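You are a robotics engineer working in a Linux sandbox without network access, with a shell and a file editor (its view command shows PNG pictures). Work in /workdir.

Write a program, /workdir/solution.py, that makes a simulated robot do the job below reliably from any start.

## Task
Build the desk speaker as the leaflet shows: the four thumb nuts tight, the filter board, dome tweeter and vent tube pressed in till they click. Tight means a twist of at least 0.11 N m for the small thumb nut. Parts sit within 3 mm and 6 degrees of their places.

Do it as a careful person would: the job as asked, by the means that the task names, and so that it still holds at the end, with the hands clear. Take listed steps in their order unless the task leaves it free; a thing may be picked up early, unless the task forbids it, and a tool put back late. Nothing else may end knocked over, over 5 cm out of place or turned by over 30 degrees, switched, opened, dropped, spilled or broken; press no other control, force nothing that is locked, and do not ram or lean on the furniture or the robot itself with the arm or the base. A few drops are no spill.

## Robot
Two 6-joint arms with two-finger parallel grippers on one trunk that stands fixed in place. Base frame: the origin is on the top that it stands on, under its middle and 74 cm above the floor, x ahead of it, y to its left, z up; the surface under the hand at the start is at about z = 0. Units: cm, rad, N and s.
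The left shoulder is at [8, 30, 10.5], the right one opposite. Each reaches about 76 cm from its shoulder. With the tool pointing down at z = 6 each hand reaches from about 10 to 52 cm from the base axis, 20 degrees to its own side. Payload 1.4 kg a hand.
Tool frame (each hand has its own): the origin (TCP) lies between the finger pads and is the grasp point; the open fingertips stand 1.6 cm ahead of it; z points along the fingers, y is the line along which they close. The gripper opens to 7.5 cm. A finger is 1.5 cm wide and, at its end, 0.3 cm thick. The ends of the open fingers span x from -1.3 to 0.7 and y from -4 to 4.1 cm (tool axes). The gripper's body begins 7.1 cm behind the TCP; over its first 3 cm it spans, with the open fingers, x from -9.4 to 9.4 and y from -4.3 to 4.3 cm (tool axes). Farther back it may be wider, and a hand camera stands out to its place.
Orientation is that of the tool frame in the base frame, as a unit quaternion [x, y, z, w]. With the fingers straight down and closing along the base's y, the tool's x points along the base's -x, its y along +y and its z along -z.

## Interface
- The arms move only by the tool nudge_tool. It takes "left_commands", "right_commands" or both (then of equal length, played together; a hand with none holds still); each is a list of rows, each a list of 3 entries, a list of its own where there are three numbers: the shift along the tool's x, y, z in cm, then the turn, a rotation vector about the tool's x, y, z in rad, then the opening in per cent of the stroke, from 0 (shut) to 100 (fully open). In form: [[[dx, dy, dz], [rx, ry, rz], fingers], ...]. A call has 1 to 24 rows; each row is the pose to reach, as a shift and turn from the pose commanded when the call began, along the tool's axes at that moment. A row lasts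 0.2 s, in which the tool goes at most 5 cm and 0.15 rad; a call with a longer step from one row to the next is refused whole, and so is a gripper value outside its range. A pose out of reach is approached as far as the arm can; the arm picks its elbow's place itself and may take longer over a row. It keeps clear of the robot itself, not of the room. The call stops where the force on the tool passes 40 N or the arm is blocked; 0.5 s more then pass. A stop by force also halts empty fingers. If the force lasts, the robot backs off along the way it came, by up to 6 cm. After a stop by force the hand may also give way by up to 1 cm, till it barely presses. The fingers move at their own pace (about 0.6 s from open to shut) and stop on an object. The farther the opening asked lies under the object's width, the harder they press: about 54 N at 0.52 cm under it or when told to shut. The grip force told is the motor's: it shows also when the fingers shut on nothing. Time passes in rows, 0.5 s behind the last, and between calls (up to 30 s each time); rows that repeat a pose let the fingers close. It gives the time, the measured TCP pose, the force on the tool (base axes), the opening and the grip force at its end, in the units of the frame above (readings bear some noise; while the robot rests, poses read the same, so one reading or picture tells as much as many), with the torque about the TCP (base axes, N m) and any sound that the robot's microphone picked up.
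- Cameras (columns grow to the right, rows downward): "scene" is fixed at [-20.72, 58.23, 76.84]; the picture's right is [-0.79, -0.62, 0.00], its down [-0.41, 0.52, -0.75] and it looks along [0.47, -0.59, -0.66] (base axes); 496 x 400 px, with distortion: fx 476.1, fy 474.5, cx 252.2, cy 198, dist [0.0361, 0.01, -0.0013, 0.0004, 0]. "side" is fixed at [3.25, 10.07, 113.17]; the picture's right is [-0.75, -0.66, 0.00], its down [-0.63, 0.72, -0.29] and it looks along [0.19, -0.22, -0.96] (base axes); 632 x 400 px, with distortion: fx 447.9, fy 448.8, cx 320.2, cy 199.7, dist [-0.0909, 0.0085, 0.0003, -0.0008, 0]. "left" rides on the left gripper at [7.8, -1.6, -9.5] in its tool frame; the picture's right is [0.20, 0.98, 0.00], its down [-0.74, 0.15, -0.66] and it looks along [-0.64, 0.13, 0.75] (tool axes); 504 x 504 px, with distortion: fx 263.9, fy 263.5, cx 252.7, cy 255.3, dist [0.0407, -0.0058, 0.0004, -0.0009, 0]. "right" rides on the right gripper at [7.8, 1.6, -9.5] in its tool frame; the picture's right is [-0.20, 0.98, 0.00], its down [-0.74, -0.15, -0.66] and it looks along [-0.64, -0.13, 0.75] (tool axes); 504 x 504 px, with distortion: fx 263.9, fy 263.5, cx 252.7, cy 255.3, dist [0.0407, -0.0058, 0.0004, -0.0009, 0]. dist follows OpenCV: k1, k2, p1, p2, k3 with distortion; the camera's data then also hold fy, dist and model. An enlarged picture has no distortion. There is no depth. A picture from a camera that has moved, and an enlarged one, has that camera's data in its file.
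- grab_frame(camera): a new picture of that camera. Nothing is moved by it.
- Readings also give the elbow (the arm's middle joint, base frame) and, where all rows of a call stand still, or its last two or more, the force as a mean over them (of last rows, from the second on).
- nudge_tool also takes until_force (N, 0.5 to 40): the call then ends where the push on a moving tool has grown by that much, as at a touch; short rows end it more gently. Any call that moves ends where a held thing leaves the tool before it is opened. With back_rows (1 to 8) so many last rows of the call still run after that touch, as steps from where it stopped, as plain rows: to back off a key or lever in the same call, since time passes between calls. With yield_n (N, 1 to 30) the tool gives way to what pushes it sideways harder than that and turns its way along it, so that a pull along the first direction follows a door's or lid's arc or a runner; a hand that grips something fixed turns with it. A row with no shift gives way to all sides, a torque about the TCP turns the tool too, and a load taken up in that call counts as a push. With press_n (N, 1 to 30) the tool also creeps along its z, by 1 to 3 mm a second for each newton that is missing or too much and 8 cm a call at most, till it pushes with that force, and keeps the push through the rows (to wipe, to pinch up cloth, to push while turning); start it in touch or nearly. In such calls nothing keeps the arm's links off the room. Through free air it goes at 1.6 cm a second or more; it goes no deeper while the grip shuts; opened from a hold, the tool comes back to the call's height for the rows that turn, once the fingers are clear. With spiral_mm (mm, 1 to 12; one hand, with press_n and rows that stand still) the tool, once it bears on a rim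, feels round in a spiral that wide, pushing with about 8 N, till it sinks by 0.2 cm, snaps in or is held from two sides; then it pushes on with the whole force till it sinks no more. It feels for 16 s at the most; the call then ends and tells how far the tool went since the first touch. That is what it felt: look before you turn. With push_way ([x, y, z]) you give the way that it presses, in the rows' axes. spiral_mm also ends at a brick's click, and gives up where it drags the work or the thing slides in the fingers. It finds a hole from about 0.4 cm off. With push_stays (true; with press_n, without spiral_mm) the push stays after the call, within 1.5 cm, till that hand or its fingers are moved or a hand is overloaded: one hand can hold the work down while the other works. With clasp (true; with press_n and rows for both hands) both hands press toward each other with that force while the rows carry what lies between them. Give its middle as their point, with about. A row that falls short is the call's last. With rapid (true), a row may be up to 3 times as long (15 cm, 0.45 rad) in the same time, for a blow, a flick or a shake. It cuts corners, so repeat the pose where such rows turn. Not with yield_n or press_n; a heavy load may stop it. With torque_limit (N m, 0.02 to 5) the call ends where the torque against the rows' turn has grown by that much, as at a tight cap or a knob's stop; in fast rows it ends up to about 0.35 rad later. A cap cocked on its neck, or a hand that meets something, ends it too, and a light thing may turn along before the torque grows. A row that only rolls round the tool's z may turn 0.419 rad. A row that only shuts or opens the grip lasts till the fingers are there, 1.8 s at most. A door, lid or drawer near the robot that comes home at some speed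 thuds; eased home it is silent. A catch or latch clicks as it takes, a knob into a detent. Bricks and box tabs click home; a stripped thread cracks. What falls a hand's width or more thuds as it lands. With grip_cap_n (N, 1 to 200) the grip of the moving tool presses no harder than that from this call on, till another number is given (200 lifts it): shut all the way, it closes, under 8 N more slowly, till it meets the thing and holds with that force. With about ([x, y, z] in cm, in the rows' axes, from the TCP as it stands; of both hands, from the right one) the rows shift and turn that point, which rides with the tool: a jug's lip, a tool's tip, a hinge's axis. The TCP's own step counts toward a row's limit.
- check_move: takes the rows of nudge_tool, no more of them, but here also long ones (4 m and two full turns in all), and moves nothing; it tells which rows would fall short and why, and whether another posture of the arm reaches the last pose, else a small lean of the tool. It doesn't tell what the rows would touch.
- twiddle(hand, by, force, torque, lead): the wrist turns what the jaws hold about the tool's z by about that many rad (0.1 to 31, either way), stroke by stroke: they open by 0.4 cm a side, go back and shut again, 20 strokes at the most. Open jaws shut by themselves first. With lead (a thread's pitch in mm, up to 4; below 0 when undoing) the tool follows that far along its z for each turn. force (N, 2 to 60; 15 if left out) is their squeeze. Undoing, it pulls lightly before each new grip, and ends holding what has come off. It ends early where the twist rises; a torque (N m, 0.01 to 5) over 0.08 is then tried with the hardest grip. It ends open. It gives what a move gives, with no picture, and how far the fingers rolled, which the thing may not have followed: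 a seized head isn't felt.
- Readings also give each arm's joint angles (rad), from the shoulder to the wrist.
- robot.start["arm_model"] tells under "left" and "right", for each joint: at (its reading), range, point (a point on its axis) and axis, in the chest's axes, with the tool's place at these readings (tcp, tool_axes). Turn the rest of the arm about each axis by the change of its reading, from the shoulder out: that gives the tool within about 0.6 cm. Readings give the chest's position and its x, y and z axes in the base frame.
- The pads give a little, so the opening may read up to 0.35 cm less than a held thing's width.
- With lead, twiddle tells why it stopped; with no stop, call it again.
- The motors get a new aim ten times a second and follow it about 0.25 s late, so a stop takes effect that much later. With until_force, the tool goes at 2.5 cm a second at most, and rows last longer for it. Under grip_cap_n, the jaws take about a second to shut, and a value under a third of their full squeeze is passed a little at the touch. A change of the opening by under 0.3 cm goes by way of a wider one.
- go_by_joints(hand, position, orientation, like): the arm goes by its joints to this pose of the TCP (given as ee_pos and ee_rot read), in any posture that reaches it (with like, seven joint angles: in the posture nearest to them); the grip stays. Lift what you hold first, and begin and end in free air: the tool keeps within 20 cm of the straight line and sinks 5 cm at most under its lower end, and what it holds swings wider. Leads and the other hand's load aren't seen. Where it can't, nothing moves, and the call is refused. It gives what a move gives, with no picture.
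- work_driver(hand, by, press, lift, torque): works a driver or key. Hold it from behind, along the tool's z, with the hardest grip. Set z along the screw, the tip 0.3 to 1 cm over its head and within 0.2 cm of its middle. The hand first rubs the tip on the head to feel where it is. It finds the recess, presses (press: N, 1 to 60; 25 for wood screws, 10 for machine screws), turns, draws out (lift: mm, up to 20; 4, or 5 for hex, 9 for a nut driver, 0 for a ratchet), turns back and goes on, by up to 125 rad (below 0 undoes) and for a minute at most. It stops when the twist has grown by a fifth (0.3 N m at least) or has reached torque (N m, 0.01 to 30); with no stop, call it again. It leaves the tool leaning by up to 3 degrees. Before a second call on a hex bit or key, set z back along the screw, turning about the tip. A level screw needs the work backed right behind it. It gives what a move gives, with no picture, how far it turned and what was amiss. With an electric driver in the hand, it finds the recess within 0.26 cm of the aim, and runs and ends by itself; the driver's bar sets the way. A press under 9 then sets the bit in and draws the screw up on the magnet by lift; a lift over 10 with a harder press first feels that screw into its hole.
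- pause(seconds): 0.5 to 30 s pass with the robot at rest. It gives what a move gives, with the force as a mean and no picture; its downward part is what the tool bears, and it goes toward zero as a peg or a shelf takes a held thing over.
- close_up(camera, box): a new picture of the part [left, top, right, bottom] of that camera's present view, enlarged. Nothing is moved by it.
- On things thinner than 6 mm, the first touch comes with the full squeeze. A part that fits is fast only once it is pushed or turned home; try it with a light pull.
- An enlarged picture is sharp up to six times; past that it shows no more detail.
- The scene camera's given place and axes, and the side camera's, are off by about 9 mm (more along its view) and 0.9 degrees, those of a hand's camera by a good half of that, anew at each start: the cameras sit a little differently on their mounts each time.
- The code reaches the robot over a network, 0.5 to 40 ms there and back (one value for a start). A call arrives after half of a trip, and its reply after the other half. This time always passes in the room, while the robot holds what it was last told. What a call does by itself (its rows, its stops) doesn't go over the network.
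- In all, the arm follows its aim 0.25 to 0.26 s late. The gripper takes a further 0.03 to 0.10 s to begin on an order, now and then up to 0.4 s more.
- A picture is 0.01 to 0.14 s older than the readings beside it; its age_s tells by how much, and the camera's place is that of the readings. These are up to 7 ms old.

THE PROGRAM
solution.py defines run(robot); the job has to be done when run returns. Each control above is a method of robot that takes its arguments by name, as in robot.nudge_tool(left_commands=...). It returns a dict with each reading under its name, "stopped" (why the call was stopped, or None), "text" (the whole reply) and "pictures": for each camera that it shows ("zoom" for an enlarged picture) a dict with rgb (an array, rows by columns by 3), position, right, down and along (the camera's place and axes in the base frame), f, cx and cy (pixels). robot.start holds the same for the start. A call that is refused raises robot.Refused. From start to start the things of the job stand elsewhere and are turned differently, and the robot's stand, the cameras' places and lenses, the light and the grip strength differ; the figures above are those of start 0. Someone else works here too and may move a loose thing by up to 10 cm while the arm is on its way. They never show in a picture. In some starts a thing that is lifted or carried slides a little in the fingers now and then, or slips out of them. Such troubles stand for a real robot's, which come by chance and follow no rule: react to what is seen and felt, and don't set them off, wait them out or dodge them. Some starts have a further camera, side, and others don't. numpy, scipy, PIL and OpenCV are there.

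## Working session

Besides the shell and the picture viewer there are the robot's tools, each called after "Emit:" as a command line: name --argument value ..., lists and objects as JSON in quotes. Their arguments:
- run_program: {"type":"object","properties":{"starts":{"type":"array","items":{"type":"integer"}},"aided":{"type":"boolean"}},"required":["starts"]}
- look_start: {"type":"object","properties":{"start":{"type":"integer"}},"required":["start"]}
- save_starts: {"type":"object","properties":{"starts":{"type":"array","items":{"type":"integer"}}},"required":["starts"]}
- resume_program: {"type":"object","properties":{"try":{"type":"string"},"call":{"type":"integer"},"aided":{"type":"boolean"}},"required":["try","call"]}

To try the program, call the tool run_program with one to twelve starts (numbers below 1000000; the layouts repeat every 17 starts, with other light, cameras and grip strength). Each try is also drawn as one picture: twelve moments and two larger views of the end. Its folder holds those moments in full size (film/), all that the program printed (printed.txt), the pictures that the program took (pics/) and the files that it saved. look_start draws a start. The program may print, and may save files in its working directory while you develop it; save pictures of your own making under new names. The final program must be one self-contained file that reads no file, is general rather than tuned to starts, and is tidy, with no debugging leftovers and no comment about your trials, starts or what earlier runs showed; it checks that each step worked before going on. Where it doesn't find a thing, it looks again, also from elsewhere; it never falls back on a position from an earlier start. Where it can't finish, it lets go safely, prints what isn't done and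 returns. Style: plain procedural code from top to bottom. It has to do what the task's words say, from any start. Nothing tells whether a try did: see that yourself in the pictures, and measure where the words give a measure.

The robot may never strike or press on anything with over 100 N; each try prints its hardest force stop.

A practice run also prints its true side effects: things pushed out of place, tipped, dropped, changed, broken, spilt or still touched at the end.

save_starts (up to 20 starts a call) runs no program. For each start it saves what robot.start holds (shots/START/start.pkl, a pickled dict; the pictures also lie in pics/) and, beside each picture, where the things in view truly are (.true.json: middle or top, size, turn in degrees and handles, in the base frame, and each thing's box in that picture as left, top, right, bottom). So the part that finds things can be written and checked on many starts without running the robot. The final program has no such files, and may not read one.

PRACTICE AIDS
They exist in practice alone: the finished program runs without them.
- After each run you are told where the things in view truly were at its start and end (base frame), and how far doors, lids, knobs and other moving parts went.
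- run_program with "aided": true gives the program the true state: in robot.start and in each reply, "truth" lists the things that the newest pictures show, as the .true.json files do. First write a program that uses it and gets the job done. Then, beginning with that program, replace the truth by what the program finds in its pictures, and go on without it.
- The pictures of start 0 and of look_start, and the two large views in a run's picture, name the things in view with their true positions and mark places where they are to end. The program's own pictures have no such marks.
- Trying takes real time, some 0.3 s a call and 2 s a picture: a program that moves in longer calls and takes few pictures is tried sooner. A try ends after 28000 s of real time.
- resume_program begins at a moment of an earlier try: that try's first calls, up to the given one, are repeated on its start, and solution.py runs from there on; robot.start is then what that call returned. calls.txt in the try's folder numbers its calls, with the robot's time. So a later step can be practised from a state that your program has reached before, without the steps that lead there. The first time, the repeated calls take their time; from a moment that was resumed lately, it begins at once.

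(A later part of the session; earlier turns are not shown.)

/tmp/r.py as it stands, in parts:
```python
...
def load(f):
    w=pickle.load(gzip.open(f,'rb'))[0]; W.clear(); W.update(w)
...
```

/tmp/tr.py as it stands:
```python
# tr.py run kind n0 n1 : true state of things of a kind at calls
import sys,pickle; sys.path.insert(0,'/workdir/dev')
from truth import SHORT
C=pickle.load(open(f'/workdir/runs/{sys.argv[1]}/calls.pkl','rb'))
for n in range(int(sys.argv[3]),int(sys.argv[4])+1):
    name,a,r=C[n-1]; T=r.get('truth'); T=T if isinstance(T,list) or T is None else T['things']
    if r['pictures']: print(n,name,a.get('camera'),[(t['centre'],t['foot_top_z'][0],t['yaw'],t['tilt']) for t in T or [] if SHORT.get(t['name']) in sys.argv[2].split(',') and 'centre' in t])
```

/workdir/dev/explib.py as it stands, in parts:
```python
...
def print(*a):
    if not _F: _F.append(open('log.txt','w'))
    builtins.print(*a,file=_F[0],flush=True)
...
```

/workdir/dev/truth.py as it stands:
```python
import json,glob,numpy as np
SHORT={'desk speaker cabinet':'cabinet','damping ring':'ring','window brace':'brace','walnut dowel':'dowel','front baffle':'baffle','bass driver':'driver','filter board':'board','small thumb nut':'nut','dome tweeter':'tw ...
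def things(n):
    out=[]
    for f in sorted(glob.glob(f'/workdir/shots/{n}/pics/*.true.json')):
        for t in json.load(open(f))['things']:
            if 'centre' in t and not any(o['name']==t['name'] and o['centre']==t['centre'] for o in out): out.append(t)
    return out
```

```bash
cd /workdir; grep -v -E " fit | bolts |leaflet" runs/014_start63/log.txt | awk -F'[][]' '$2>=72 && $2<=84' | cut -c1-260; echo; grep -v -E " fit | bolts |leaflet" runs/014_start61/log.txt | awk -F'[][]' '$2>=640 && $2<=654 || $2>=666' | cut -c1-260 | head -60; python3 - <<'P'
import pickle
C=pickle.load(open('/workdir/runs/014_start63/calls.pkl','rb'))
print(C[78][2]['text']); print(C[79][2]['text'][-400:]); print(C[79][1])
P
```

```text
[72] nudge_tool right t=142.1 rows 9  at [28.02 12.88  4.41] lag [ 0.04  0.02 -0.11] F [-0.8, -0.4, -0.7] gap 4.72 54.0 
[72] settle [ 0.09 -0.03 -0.01] [0.15 0.22 0.17]
[73] nudge_tool right t=143.6 rows 5  at [28.04 12.96  4.07] lag [ 0.08 -0.08 -0.74] F [-0.8, -0.1, 1.4] gap 4.72 55.0 
[73] ENTER board 0 [-0.1  -0.09 -0.02] [-0.04  0.37  0.16]
[74] nudge_tool right t=144.7 rows 3  at [27.98 12.94  4.73] lag [0.07 0.01 0.03] F [0.1, -0.4, -0.9] gap 4.72 55.2 
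[75] nudge_tool right t=147.0 rows 9  at [28.07 12.87  4.53] lag [0.02 0.01 0.19] F [-0.8, -0.8, -1.8] gap 4.72 54.7 
[77] nudge_tool right t=149.8 rows 10  at [27.89 12.83  4.69] lag [-0.01 -0.08  0.1 ] F [0.1, -0.3, -1.8] gap 4.72 55.5 
[78] nudge_tool right t=155.1 rows 24  at [27.98 12.95  3.7 ] lag [ 0.06 -0.07 -0.76] F [1.7, 2.3, 1.7] gap 4.72 54.8 
[78] ENTER board 1 [-0.11 -0.1  -0.39] [-0.43  0.63  0.2 ]
[79] nudge_tool right t=156.4 rows 4 {'until_force': 14} at [27.94 12.98  3.54] lag [ 0.12 -0.08 -2.14] F [-0.2, -0.3, 4.6] gap 4.72 55.1  heard: snap
[80] nudge_tool right t=157.3 rows 2  at [27.99 12.93  4.33] lag [ 0.03 -0.08 -0.78] F [-2.0, -3.4, -1.5] gap 4.72 54.8  heard: pop
[80] PUSH board 14 [-0.11 -0.07  0.62] [0.1  0.89 0.14]
[81] nudge_tool right t=158.4 rows 2  at [28.06 12.98  4.37] lag [-0.03 -0.13 -0.8 ] F [-0.7, -2.4, -0.1] gap 5.61 0.0 
[82] nudge_tool right t=160.4 rows 7  at [27.98 13.08 12.09] lag [ 0.08 -0.09 -0.71] F [1.4, 1.9, 0.3] gap 5.61 0.1 
[83] PLACED board None [ 0. -0.  0.] TRUE in cabinet [ 6.2  -0.02  2.6 ] foot [1.3, 3.9] yaw 0 tilt 0 cabinet [28.6, 19.6, 3.6] -100.0
[83] CHECKPOINT step 1 call 83 cpu 34 wall 266

[642] nudge_tool left t=1361.5 rows 9  at [38.61 10.82 14.54] lag [-0.09  0.03 -0.05] F [0.9, -1.3, 0.5] gap 3.87 54.0 
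[644] nudge_tool left t=1364.2 rows 9  at [38.53 10.87 14.19] lag [ 0.01 -0.   -0.  ] F [-0.6, 0.1, 0.3] gap 3.87 53.9 
[644] settle [0.01 0.01 0.  ] [0.05 0.1  0.03]
[645] nudge_tool left t=1365.7 rows 5  at [38.57 10.86 13.08] lag [-0.02  0.01  0.01] F [1.4, -1.0, 0.6] gap 3.87 54.2 
[645] ENTER tube 0 [ 0.01  0.   -0.81] [0.1  0.17 0.04]
[646] nudge_tool left t=1368.7 rows 11 {'until_force': 14} at [38.48 10.92 10.61] lag [ 0.06 -0.08 -2.65] F [-2.8, 2.0, -1.7] gap 3.87 54.4 stopped in row 11 (left hand): the force on the tool changed b
[646] PUSH tube 14 [0.03 0.01 0.32] [-0.29 -1.08  0.05]
[648] nudge_tool left t=1371.2 rows 8 {'until_force': 22.400000000000002} at [38.49 10.92 10.08] lag [ 0.   -0.08 -3.39] F [0.7, -0.3, 17.0] gap 3.87 53.6  heard: snap
[649] nudge_tool left t=1372.4 rows 3  at [38.57 10.95 10.26] lag [-0.05 -0.11 -0.21] F [-0.5, 0.5, 1.7] gap 3.87 53.7  heard: pop
[649] PUSH tube 22.400000000000002 [ 0.1   0.05 -0.02] [-0.34 -0.96  0.17]
[650] nudge_tool left t=1373.5 rows 2  at [38.57 10.88 10.25] lag [-0.03 -0.   -0.2 ] F [-2.0, 0.5, 1.2] gap 4.76 0.2 
[651] nudge_tool left t=1374.9 rows 4  at [38.51 10.93 14.35] lag [ 0.05 -0.06  0.48] F [-3.7, 2.5, -3.4] gap 4.76 0.1 
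[652] PLACED tube True [ 0.01  0.   -0.02] TRUE in cabinet [ 6.1 -3.5  7.1] foot [4.8, 9.3] yaw 63 tilt 0 cabinet [34.0, 14.3, 3.6] 0.0
[652] CHECKPOINT step 14 call 652 cpu 260 wall 2349
[654] PLAN tweeter ('left', 0, 0, 0, True, 0.48)
[654] travel left [0.07 0.59 1.33 1.17 1.59 0.05] 28
[666] nudge_tool left t=1396.2 rows 9  at [38.69 16.87 12.36] lag [-0.08  0.01  0.24] F [0.8, -0.6, -0.3] gap 5.08 53.9 
[668] nudge_tool left t=1398.9 rows 9  at [38.66 16.93 12.38] lag [-0.   -0.07 -0.08] F [-3.7, 0.7, -2.6] gap 5.08 54.0 
[668] settle [ 0.01 -0.03 -0.08] [ 0.03 -0.12 -0.1 ]
[669] nudge_tool left t=1400.4 rows 5  at [38.74 16.87 11.21] lag [-0.08  0.07 -0.  ] F [1.0, -0.8, -0.7] gap 5.08 54.8 
[669] ENTER tweeter 0 [ 0.08 -0.02 -0.79] [ 0.02  0.12 -0.15]
[670] nudge_tool left t=1402.6 rows 7 {'until_force': 14} at [38.61 16.9  10.3 ] lag [ 0.03 -0.01 -2.42] F [-1.7, 1.0, 0.7] gap 5.07 53.9 stopped in row 7 (left hand): the force on the tool changed by
[670] PUSH tweeter 14 [ 0.05 -0.03  0.09] [-0.3  -1.61 -0.24]
[672] nudge_tool left t=1405.1 rows 8 {'until_force': 22.400000000000002} at [38.6  16.85  9.96] lag [ 0.02  0.06 -3.33] F [3.4, -0.5, 16.5] gap 5.07 54.0 
[673] nudge_tool left t=1406.2 rows 3  at [38.59 16.89 10.22] lag [ 0.06 -0.02 -0.29] F [-3.6, 2.1, -0.1] gap 5.07 53.2 
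[673] PUSH tweeter 22.400000000000002 [ 0.03 -0.04  0.01] [-0.31 -1.33 -0.26]
[675] nudge_tool left t=1407.6 rows 2  at [38.72 16.83 10.19] lag [-0.05  0.03 -0.23] F [-1.1, 0.4, 0.9] gap 5.66 0.5  heard: pop
[676] nudge_tool left t=1408.8 rows 3  at [38.72 16.82 10.24] lag [-0.    0.02  0.25] F [1.5, 0.0, 0.2] gap 5.69 0.0 
[677] nudge_tool left t=1409.9 rows 2  at [38.75 16.86 10.24] lag [-0.04 -0.03  0.25] F [1.6, -1.0, 0.0] gap 5.06 53.9  heard: snap
[678] nudge_tool left t=1412.5 rows 10 {'until_force': 29.400000000000002} at [38.66 16.82  9.91] lag [-0.    0.05 -4.29] F [-2.4, 0.0, 20.6] gap 5.08 53.9  heard: pop
[679] nudge_tool left t=1413.8 rows 4  at [38.65 16.87 10.24] lag [ 0.06 -0.05 -0.37] F [-4.1, 1.4, -0.6] gap 5.08 53.6 
[679] PUSH tweeter 29.400000000000002 [ 0.01 -0.02  0.02] [-0.26 -1.28 -0.19]
[680] nudge_tool left t=1414.9 rows 2  at [38.7  16.83 10.2 ] lag [ 0.02  0.   -0.32] F [-1.2, 0.8, 1.5] gap 5.99 0.0 
[681] nudge_tool left t=1416.1 rows 3  at [38.67 16.88 12.45] lag [ 0.02 -0.07  0.54] F [-1.7, 1.0, -1.1] gap 5.99 0.0 
[682] PLACED tweeter True [ 0.02 -0.    0.08] TRUE in cabinet [6.2 2.6 8.1] foot [6.7, 9.4] yaw -160 tilt 0 cabinet [34.0, 14.3, 3.6] 0.0
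[682] travel left [-0.69 -0.17  1.49  1.16  1.58 -0.01] 41
[683] nudge_tool left t=1419.4 rows 12  at [28.54 49.07 25.36] lag [-0.11  0.15  0.4 ] F [1.9, 0.2, 1.5] gap 5.99 0.1 
[683] end cabinet loose [32.49 14.23 -0.03] err [-1.51 -0.06 -0.03] tilt 0
[683] end baffle fitted [32.46 14.21  7.21] err [-1.53 -0.09  0.01] tilt 0
[683] end holder loose [33.6   4.4   0.02] 
[683] end driver fitted [27.84 14.22  4.78] err [-1.46 -0.07  0.24] tilt 0
[683] end brace fitted [34.29 14.24  1.26] 
[683] end ring fitted [27.89 14.23  1.18] 
[683] end tweeter fitted [38.7  16.86  6.66] err [-1.5  -0.04 -0.09] tilt 0
[683] end tube fitted [38.65 10.76  4.8 ] err [-1.45 -0.03 -0.05] tilt 0
[683] end board fitted [38.68 14.23  1.14] err [-1.51 -0.07 -0.06] tilt 0
[683] end nut fitted [24.59 17.6   8.79] err [-1.51 -0.1  -0.01] tilt 0
[683] end nut fitted [31.18 10.89  8.77] err [-1.52 -0.11 -0.03] tilt 0
[683] end nut fitted [24.54 10.95  8.82] err [-1.46 -0.05  0.02] tilt 0
[683] end nut fitted [31.23 17.54  8.8 ] err [-1.47 -0.05  0.  ] tilt 0
[683] end dowel fitted [22.18  8.48  5.58] err [ -1.62 -11.61   0.18] tilt 0
[683] end dowel fitted [22.17 20.06  5.54] err [-1.63 -0.03  0.14] tilt 0
[683] end dowel fitted [42.77  8.45  5.5 ] err [-1.53  0.06  0.1 ] tilt 3
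[683] end dowel loose [43.8   7.53  0.  ] err [-0.5  -0.87 -5.4 ] tilt 3
[683] rss 225 cpu 264.510335215 pics 256 wall 2442.8879663944244
time: 156.4
left_ee_pos: [28.17, 48.87, 25.32]
left_ee_rot: [-0.335, 0.902, 0.093, 0.254]
left_ft_force: [0.0, 0.5, -0.1]
left_moment: [0.04, 0.02, 0.0]
left_finger_gap: 2.51
left_grasp_force: 0.1
left_joint angles: [-0.705, -0.155, 0.0, 1.492, 1.257, 1.571, 0.005]
left_elbow: [4.39, 28.51, 36.59]
right_ee_pos: [26.79, 13.71, 4.56]
right_ee_rot: [-0.624, 0.763, 0.117, 0.121]
right_ft_force: [-0.2, -0.3, 4.6]
right_moment: [-0.43, 0.1, 0.06]
right_finger_gap: 4.72
right_grasp_force: 55.1
right_joint angles: [1.11, 0.737, 0.0, 1.127, 0.958, 1.457, -0.241]
right_elbow: [14.99, -12.16, 30.17]
right joints allow a turn about the tool's z of: [2.269, -1.745]
chest position: [-0.01, -0.0, 10.51]
chest axes: [[1.0, 0.0, 0.0], [0.0, 1.0, 0.0], [0.0, 0.0, 1.0]]
heard: snap
19]
right_ft_force: [-2.0, -3.4, -1.5]
right_moment: [0.08, 0.03, 0.01]
right_finger_gap: 4.72
right_grasp_force: 54.8
right_joint angles: [1.108, 0.737, 0.0, 1.096, 0.993, 1.457, -0.243]
right_elbow: [14.99, -12.16, 30.17]
right joints allow a turn about the tool's z of: [2.269, -1.745]
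chest position: [-0.01, -0.0, 10.51]
chest axes: [[1.0, 0.0, 0.0], [0.0, 1.0, 0.0], [0.0, 0.0, 1.0]]
heard: pop
{'right_commands': [[[-0.31152783784443017, 0.03673322681001068, -1.0207949316795608], [-0.00016595969881173797, -2.585550407420834e-05, 6.045456533175578e-05], 0.0], [[-0.6230556756888532, 0.07346645362003201, -2.041589863359124], [-0.0003319193976234762, -5.171100814845721e-05, 0.00012090913066344746], 0.0]]}
```

```bash
cd /workdir; ls runs/014_start63 | head -30; ls runs | tail -20; cat runs/014_start63/printed.txt | tail -5; for s in 52 57 59 61 62 63 66 67; do echo == $s; grep -E "PLACED (board|tube|tweeter)|heard" runs/014_start$s/log.txt | sed -E 's/nudge_tool.*(until_force.: [0-9.]*).*F (\[[^]]*\]).*heard/\1 \2/; s/nudge_tool.*heard/plain/' | cut -c1-150; done
```

```text
calls.pkl
calls.txt
ck0.pkl
ck1.pkl
ck10.pkl
ck11.pkl
ck12.pkl
ck13.pkl
ck14.pkl
ck2.pkl
ck3.pkl
ck4.pkl
ck5.pkl
ck6.pkl
ck7.pkl
ck8.pkl
ck9.pkl
f005.jpg
f006.jpg
f007.jpg
f008.jpg
f025.jpg
f026.jpg
f028.jpg
f029.jpg
f030.jpg
f031.jpg
f034.jpg
f035.jpg
f037.jpg
012_start4
012_start5
012_start7
012_start8
013_start11
013_start5
013_start6
013_start7
014_start51
014_start52
014_start55
014_start57
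014_start58
014_start59
014_start60
014_start61
014_start62
014_start63
014_start66
014_start67
The speaker is built.
== 52
[62] plain: snap
[66] PLACED board True [ 0.01  0.   -0.02] TRUE in cabinet [6.22 0.07 2.5 ] foot [1.2, 3.8] yaw 0 tilt 0 cabinet [31.5, 17.9, 3.6] -176.0
[651] until_force': 14 [-1.5, 0.3, 0.8]: snap
[654] PLACED tube True [-0.01 -0.01 -0.  ] TRUE in cabinet [ 6.08 -3.43  7.1 ] foot [4.8, 9.3] yaw 16 tilt 0 cabinet [31.4, 17.6, 3.6] -176.0
[672] until_force': 14 [-0.2, -0.5, -0.6]: snap
[675] PLACED tweeter True [-0.02  0.01 -0.  ] TRUE in cabinet [6.1  2.68 8.  ] foot [6.6, 9.3] yaw 161 tilt 0 cabinet [31.4, 17.6, 3.6] -176.0
== 57
[78] until_force': 14 [0.9, 0.0, -0.3]: snap
[81] PLACED board None [-0. -0.  0.] TRUE in cabinet [ 6.17 -0.1   2.5 ] foot [1.2, 3.8] yaw 0 tilt 0 cabinet [21.6, 0.5, 3.6] 66.0
[493] until_force': 14 [0.2, 1.8, 10.8]: snap
[497] PLACED tube True [ 0.01  0.01 -0.  ] TRUE in cabinet [ 6.29 -3.55  7.1 ] foot [4.8, 9.3] yaw 64 tilt 0 cabinet [21.6, 0.5, 3.6] 66.0
[516] until_force': 14 [-1.5, 1.3, -0.4]: snap
[519] PLACED tweeter True [0.02 0.01 0.  ] TRUE in cabinet [6.29 2.58 8.  ] foot [6.6, 9.3] yaw -182 tilt 0 cabinet [21.6, 0.5, 3.6] 66.0
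== 59
[69] plain: snap
[501] until_force': 14 [-1.6, 0.6, -0.3]: snap
[504] PLACED tube True [ 0.01 -0.01  0.02] TRUE in cabinet [ 6.2 -3.4  7.1] foot [4.8, 9.3] yaw 8 tilt 0 cabinet [33.5, 24.0, 3.6] -90.0
[522] until_force': 14 [-6.9, 1.5, -1.5]: snap
[525] PLACED tweeter True [-0. -0. -0.] TRUE in cabinet [6.2 2.7 8. ] foot [6.6, 9.3] yaw 207 tilt 0 cabinet [33.5, 24.0, 3.6] -90.0
== 61
[100] until_force': 14 [2.1, -1.7, 0.1]: snap
[103] PLACED board True [-0.   -0.01 -0.05] TRUE in cabinet [ 6.2  -0.01  2.5 ] foot [1.2, 3.8] yaw 0 tilt 0 cabinet [34.2, 14.1, 3.6] 1.0
[648] until_force': 22.400000000000002 [0.7, -0.3, 17.0]: snap
[649] plain: pop
[652] PLACED tube True [ 0.01  0.   -0.02] TRUE in cabinet [ 6.1 -3.5  7.1] foot [4.8, 9.3] yaw 63 tilt 0 cabinet [34.0, 14.3, 3.6] 0.0
[675] plain: pop
[677] plain: snap
[678] until_force': 29.400000000000002 [-2.4, 0.0, 20.6]: pop
[682] PLACED tweeter True [ 0.02 -0.    0.08] TRUE in cabinet [6.2 2.6 8.1] foot [6.7, 9.4] yaw -160 tilt 0 cabinet [34.0, 14.3, 3.6] 0.0
== 62
[134] plain: snap
[138] PLACED board None [0. 0. 0.] TRUE in cabinet [6.21 0.07 2.5 ] foot [1.2, 3.8] yaw 0 tilt 0 cabinet [31.7, 22.6, 3.6] -87.0
[637] until_force': 14 [-0.4, 0.3, -0.2]: snap
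[640] PLACED tube True [-0.   -0.01  0.01] TRUE in cabinet [ 6.33 -3.44  7.1 ] foot [4.8, 9.3] yaw 38 tilt 0 cabinet [31.7, 22.6, 3.6] -87.0
[658] until_force': 14 [-0.4, 0.7, 0.7]: snap
[661] PLACED tweeter True [0.   0.01 0.02] TRUE in cabinet [6.35 2.67 8.  ] foot [6.6, 9.3] yaw 116 tilt 0 cabinet [31.7, 22.6, 3.6] -87.0
== 63
[79] until_force': 14 [-0.2, -0.3, 4.6]: snap
[80] plain: pop
[83] PLACED board None [ 0. -0.  0.] TRUE in cabinet [ 6.2  -0.02  2.6 ] foot [1.3, 3.9] yaw 0 tilt 0 cabinet [28.6, 19.6, 3.6] -100.0
[487] until_force': 14 [-3.4, 1.7, -0.5]: snap
[490] PLACED tube True [-0.   -0.01  0.03] TRUE in cabinet [ 6.18 -3.38  7.1 ] foot [4.8, 9.3] yaw 187 tilt 0 cabinet [28.6, 19.6, 3.6] -100.0
[509] until_force': 14 [0.0, 0.2, -0.5]: snap
[512] PLACED tweeter True [0.03 0.01 0.02] TRUE in cabinet [6.22 2.72 8.  ] foot [6.6, 9.3] yaw 117 tilt 0 cabinet [28.6, 19.6, 3.6] -100.0
== 66
[65] plain: snap
[69] PLACED board True [-0.01 -0.01  0.  ] TRUE in cabinet [6.24 0.05 2.5 ] foot [1.2, 3.8] yaw 0 tilt 0 cabinet [29.0, 26.9, 3.6] 6.0
[506] until_force': 14 [-4.2, 0.1, -1.3]: snap
[509] PLACED tube True [ 0.   -0.    0.01] TRUE in cabinet [ 6.17 -3.46  7.1 ] foot [4.8, 9.3] yaw 94 tilt 0 cabinet [29.0, 26.9, 3.6] 6.0
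[527] until_force': 14 [-1.3, -0.9, -1.1]: snap
[530] PLACED tweeter True [-0.    0.01 -0.03] TRUE in cabinet [6.21 2.67 8.  ] foot [6.6, 9.3] yaw -38 tilt 0 cabinet [29.0, 26.9, 3.6] 6.0
== 67
[57] plain: snap
[61] PLACED board True [ 0.01 -0.   -0.05] TRUE in cabinet [ 6.22 -0.05  2.5 ] foot [1.2, 3.8] yaw 0 tilt 0 cabinet [25.3, 22.1, 3.6] -143.0
[475] until_force': 14 [-1.2, -5.6, 5.7]: snap
[479] PLACED tube True [-0.02  0.01  0.08] TRUE in cabinet [ 6.25 -3.33  7.1 ] foot [4.8, 9.3] yaw 180 tilt 0 cabinet [25.3, 22.2, 3.6] -143.0
[498] until_force': 14 [-2.3, 3.0, -1.1]: snap
[501] PLACED tweeter True [-0.01  0.01 -0.  ] TRUE in cabinet [6.33 2.75 8.  ] foot [6.6, 9.3] yaw 244 tilt 0 cabinet [25.3, 22.2, 3.6] -143.0
```

```bash
cd /workdir; python3 - <<'P'
import pickle,glob
for d in sorted(glob.glob('/workdir/runs/01[24]_start*')):
    try: C=pickle.load(open(d+'/calls.pkl','rb'))
    except Exception: continue
    print(d[-11:],[(n,name[:5],[l[7:] for l in r['text'].split('\n') if l.startswith('heard')],r.get('heard')) for n,(name,a,r) in enumerate(C,1) if 'heard' in r['text']])
P
python3 /tmp/tr.py 014_start61 tube,tweeter,baffle 643 683; tail -30 runs/014_start61/calls.txt | cut -c1-200; ls runs/014_start61 | grep -v -E "^f[0-9]|^ck"
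```

```text
/012_start0 [(67, 'nudge', ['snap'], 'snap')]
/012_start1 [(98, 'nudge', ['snap'], 'snap')]
012_start10 [(85, 'nudge', ['snap'], 'snap'), (563, 'nudge', ['snap'], 'snap'), (586, 'nudge', ['snap'], 'snap')]
012_start12 []
012_start14 [(66, 'nudge', ['snap'], 'snap'), (67, 'nudge', ['pop'], 'pop'), (71, 'nudge', ['snap'], 'snap'), (73, 'nudge', ['pop'], 'pop')]
/012_start3 [(42, 'nudge', ['snap'], 'snap')]
/012_start4 [(66, 'nudge', ['snap'], 'snap')]
/012_start5 [(63, 'nudge', ['snap'], 'snap'), (467, 'nudge', ['snap'], 'snap'), (488, 'nudge', ['snap'], 'snap')]
/012_start7 [(68, 'nudge', ['snap'], 'snap')]
/012_start8 []
014_start51 [(76, 'nudge', ['snap'], 'snap')]
014_start52 [(62, 'nudge', ['snap'], 'snap'), (651, 'nudge', ['snap'], 'snap'), (672, 'nudge', ['snap'], 'snap')]
014_start55 [(57, 'nudge', ['snap'], 'snap')]
014_start57 [(78, 'nudge', ['snap'], 'snap'), (493, 'nudge', ['snap'], 'snap'), (516, 'nudge', ['snap'], 'snap')]
014_start58 [(92, 'nudge', ['snap'], 'snap')]
014_start59 [(69, 'nudge', ['snap'], 'snap'), (501, 'nudge', ['snap'], 'snap'), (522, 'nudge', ['snap'], 'snap')]
014_start60 [(144, 'nudge', ['snap'], 'snap')]
014_start61 [(100, 'nudge', ['snap'], 'snap'), (648, 'nudge', ['snap'], 'snap'), (649, 'nudge', ['pop'], 'pop'), (675, 'nudge', ['pop'], 'pop'), (677, 'nudge', ['snap'], 'snap'), (678, 'nudge', ['pop'], 'pop')]
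014_start62 [(134, 'nudge', ['snap'], 'snap'), (637, 'nudge', ['snap'], 'snap'), (658, 'nudge', ['snap'], 'snap')]
014_start63 [(79, 'nudge', ['snap'], 'snap'), (80, 'nudge', ['pop'], 'pop'), (487, 'nudge', ['snap'], 'snap'), (509, 'nudge', ['snap'], 'snap')]
014_start66 [(65, 'nudge', ['snap'], 'snap'), (506, 'nudge', ['snap'], 'snap'), (527, 'nudge', ['snap'], 'snap')]
014_start67 [(57, 'nudge', ['snap'], 'snap'), (475, 'nudge', ['snap'], 'snap'), (498, 'nudge', ['snap'], 'snap')]
643 close_up left [([34.0, 14.3, 8.5], 7.2, -1.0, 0), ([44.6, 27.7, 1.4], 0.0, -145.0, 0), ([40.2, 10.7, 11.3], 9.0, 63.0, 0)]
647 close_up left [([34.0, 14.3, 8.5], 7.2, -1.0, 0), ([44.6, 27.7, 1.4], 0.0, -145.0, 0), ([40.1, 10.8, 7.4], 5.1, 63.0, 1)]
652 close_up left [([34.0, 14.3, 8.5], 7.2, -1.0, 0), ([44.6, 27.7, 1.4], 0.0, -145.0, 0), ([40.1, 10.8, 7.1], 4.8, 63.0, 0)]
653 grab_frame scene [([34.0, 14.3, 8.5], 7.2, -1.0, 0), ([44.6, 27.7, 1.4], 0.0, -145.0, 0), ([40.1, 10.8, 7.1], 4.8, 63.0, 0)]
654 grab_frame side [([34.0, 14.3, 8.5], 7.2, -1.0, 0), ([44.6, 27.7, 1.4], 0.0, -145.0, 0), ([40.1, 10.8, 7.1], 4.8, 63.0, 0)]
656 close_up left [([34.0, 14.3, 8.5], 7.2, -1.0, 0), ([44.6, 27.7, 1.4], 0.0, -145.0, 0), ([40.1, 10.8, 7.1], 4.8, 63.0, 0)]
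662 close_up left [([34.0, 14.3, 8.5], 7.2, -1.0, 0), ([44.6, 27.8, 4.6], 3.2, -145.0, 0), ([40.1, 10.8, 7.1], 4.8, 63.0, 0)]
664 grab_frame left [([34.0, 14.3, 8.5], 7.2, -1.0, 0), ([40.3, 17.0, 10.8], 9.4, -160.0, 0), ([40.1, 10.8, 7.1], 4.8, 63.0, 0)]
665 close_up left [([34.0, 14.3, 8.5], 7.2, -1.0, 0), ([40.3, 17.0, 10.7], 9.4, -160.0, 0), ([40.1, 10.8, 7.1], 4.8, 63.0, 0)]
667 close_up left [([34.0, 14.3, 8.5], 7.2, -1.0, 0), ([40.2, 16.8, 10.1], 8.7, -160.0, 0), ([40.1, 10.8, 7.1], 4.8, 63.0, 0)]
671 close_up left [([34.0, 14.3, 8.5], 7.2, -1.0, 0), ([40.2, 16.9, 8.1], 6.7, -160.0, 1), ([40.1, 10.8, 7.1], 4.8, 63.0, 0)]
674 close_up left [([34.0, 14.3, 8.5], 7.2, -1.0, 0), ([40.2, 16.9, 8.0], 6.6, -160.0, 1), ([40.1, 10.8, 7.1], 4.8, 63.0, 0)]
682 close_up left [([34.0, 14.3, 8.5], 7.2, -1.0, 0), ([40.2, 16.9, 8.1], 6.7, -160.0, 0), ([40.1, 10.8, 7.1], 4.8, 63.0, 0)]
654 1376.2 s grab_frame
655 1379.8 s nudge_tool
656 1379.8 s close_up
657 1382.6 s nudge_tool
658 1384.9 s nudge_tool
659 1387.3 s nudge_tool
660 1388.8 s nudge_tool
661 1390.4 s nudge_tool
662 1390.4 s close_up
663 1393.4 s nudge_tool
664 1393.4 s grab_frame
665 1393.7 s close_up
666 1396.2 s nudge_tool
667 1396.2 s close_up
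668 1398.9 s nudge_tool
669 1400.4 s nudge_tool
670 1402.6 s nudge_tool
671 1402.7 s close_up
672 1405.1 s nudge_tool
673 1406.2 s nudge_tool
674 1406.2 s close_up
675 1407.6 s nudge_tool
676 1408.8 s nudge_tool
677 1409.9 s nudge_tool
678 1412.5 s nudge_tool
679 1413.8 s nudge_tool
680 1414.9 s nudge_tool
681 1416.1 s nudge_tool
682 1416.1 s close_up
683 1419.4 s nudge_tool
calls.pkl
calls.txt
film
film.png
fits.pkl
log.txt
pics
printed.txt
solution.py
```

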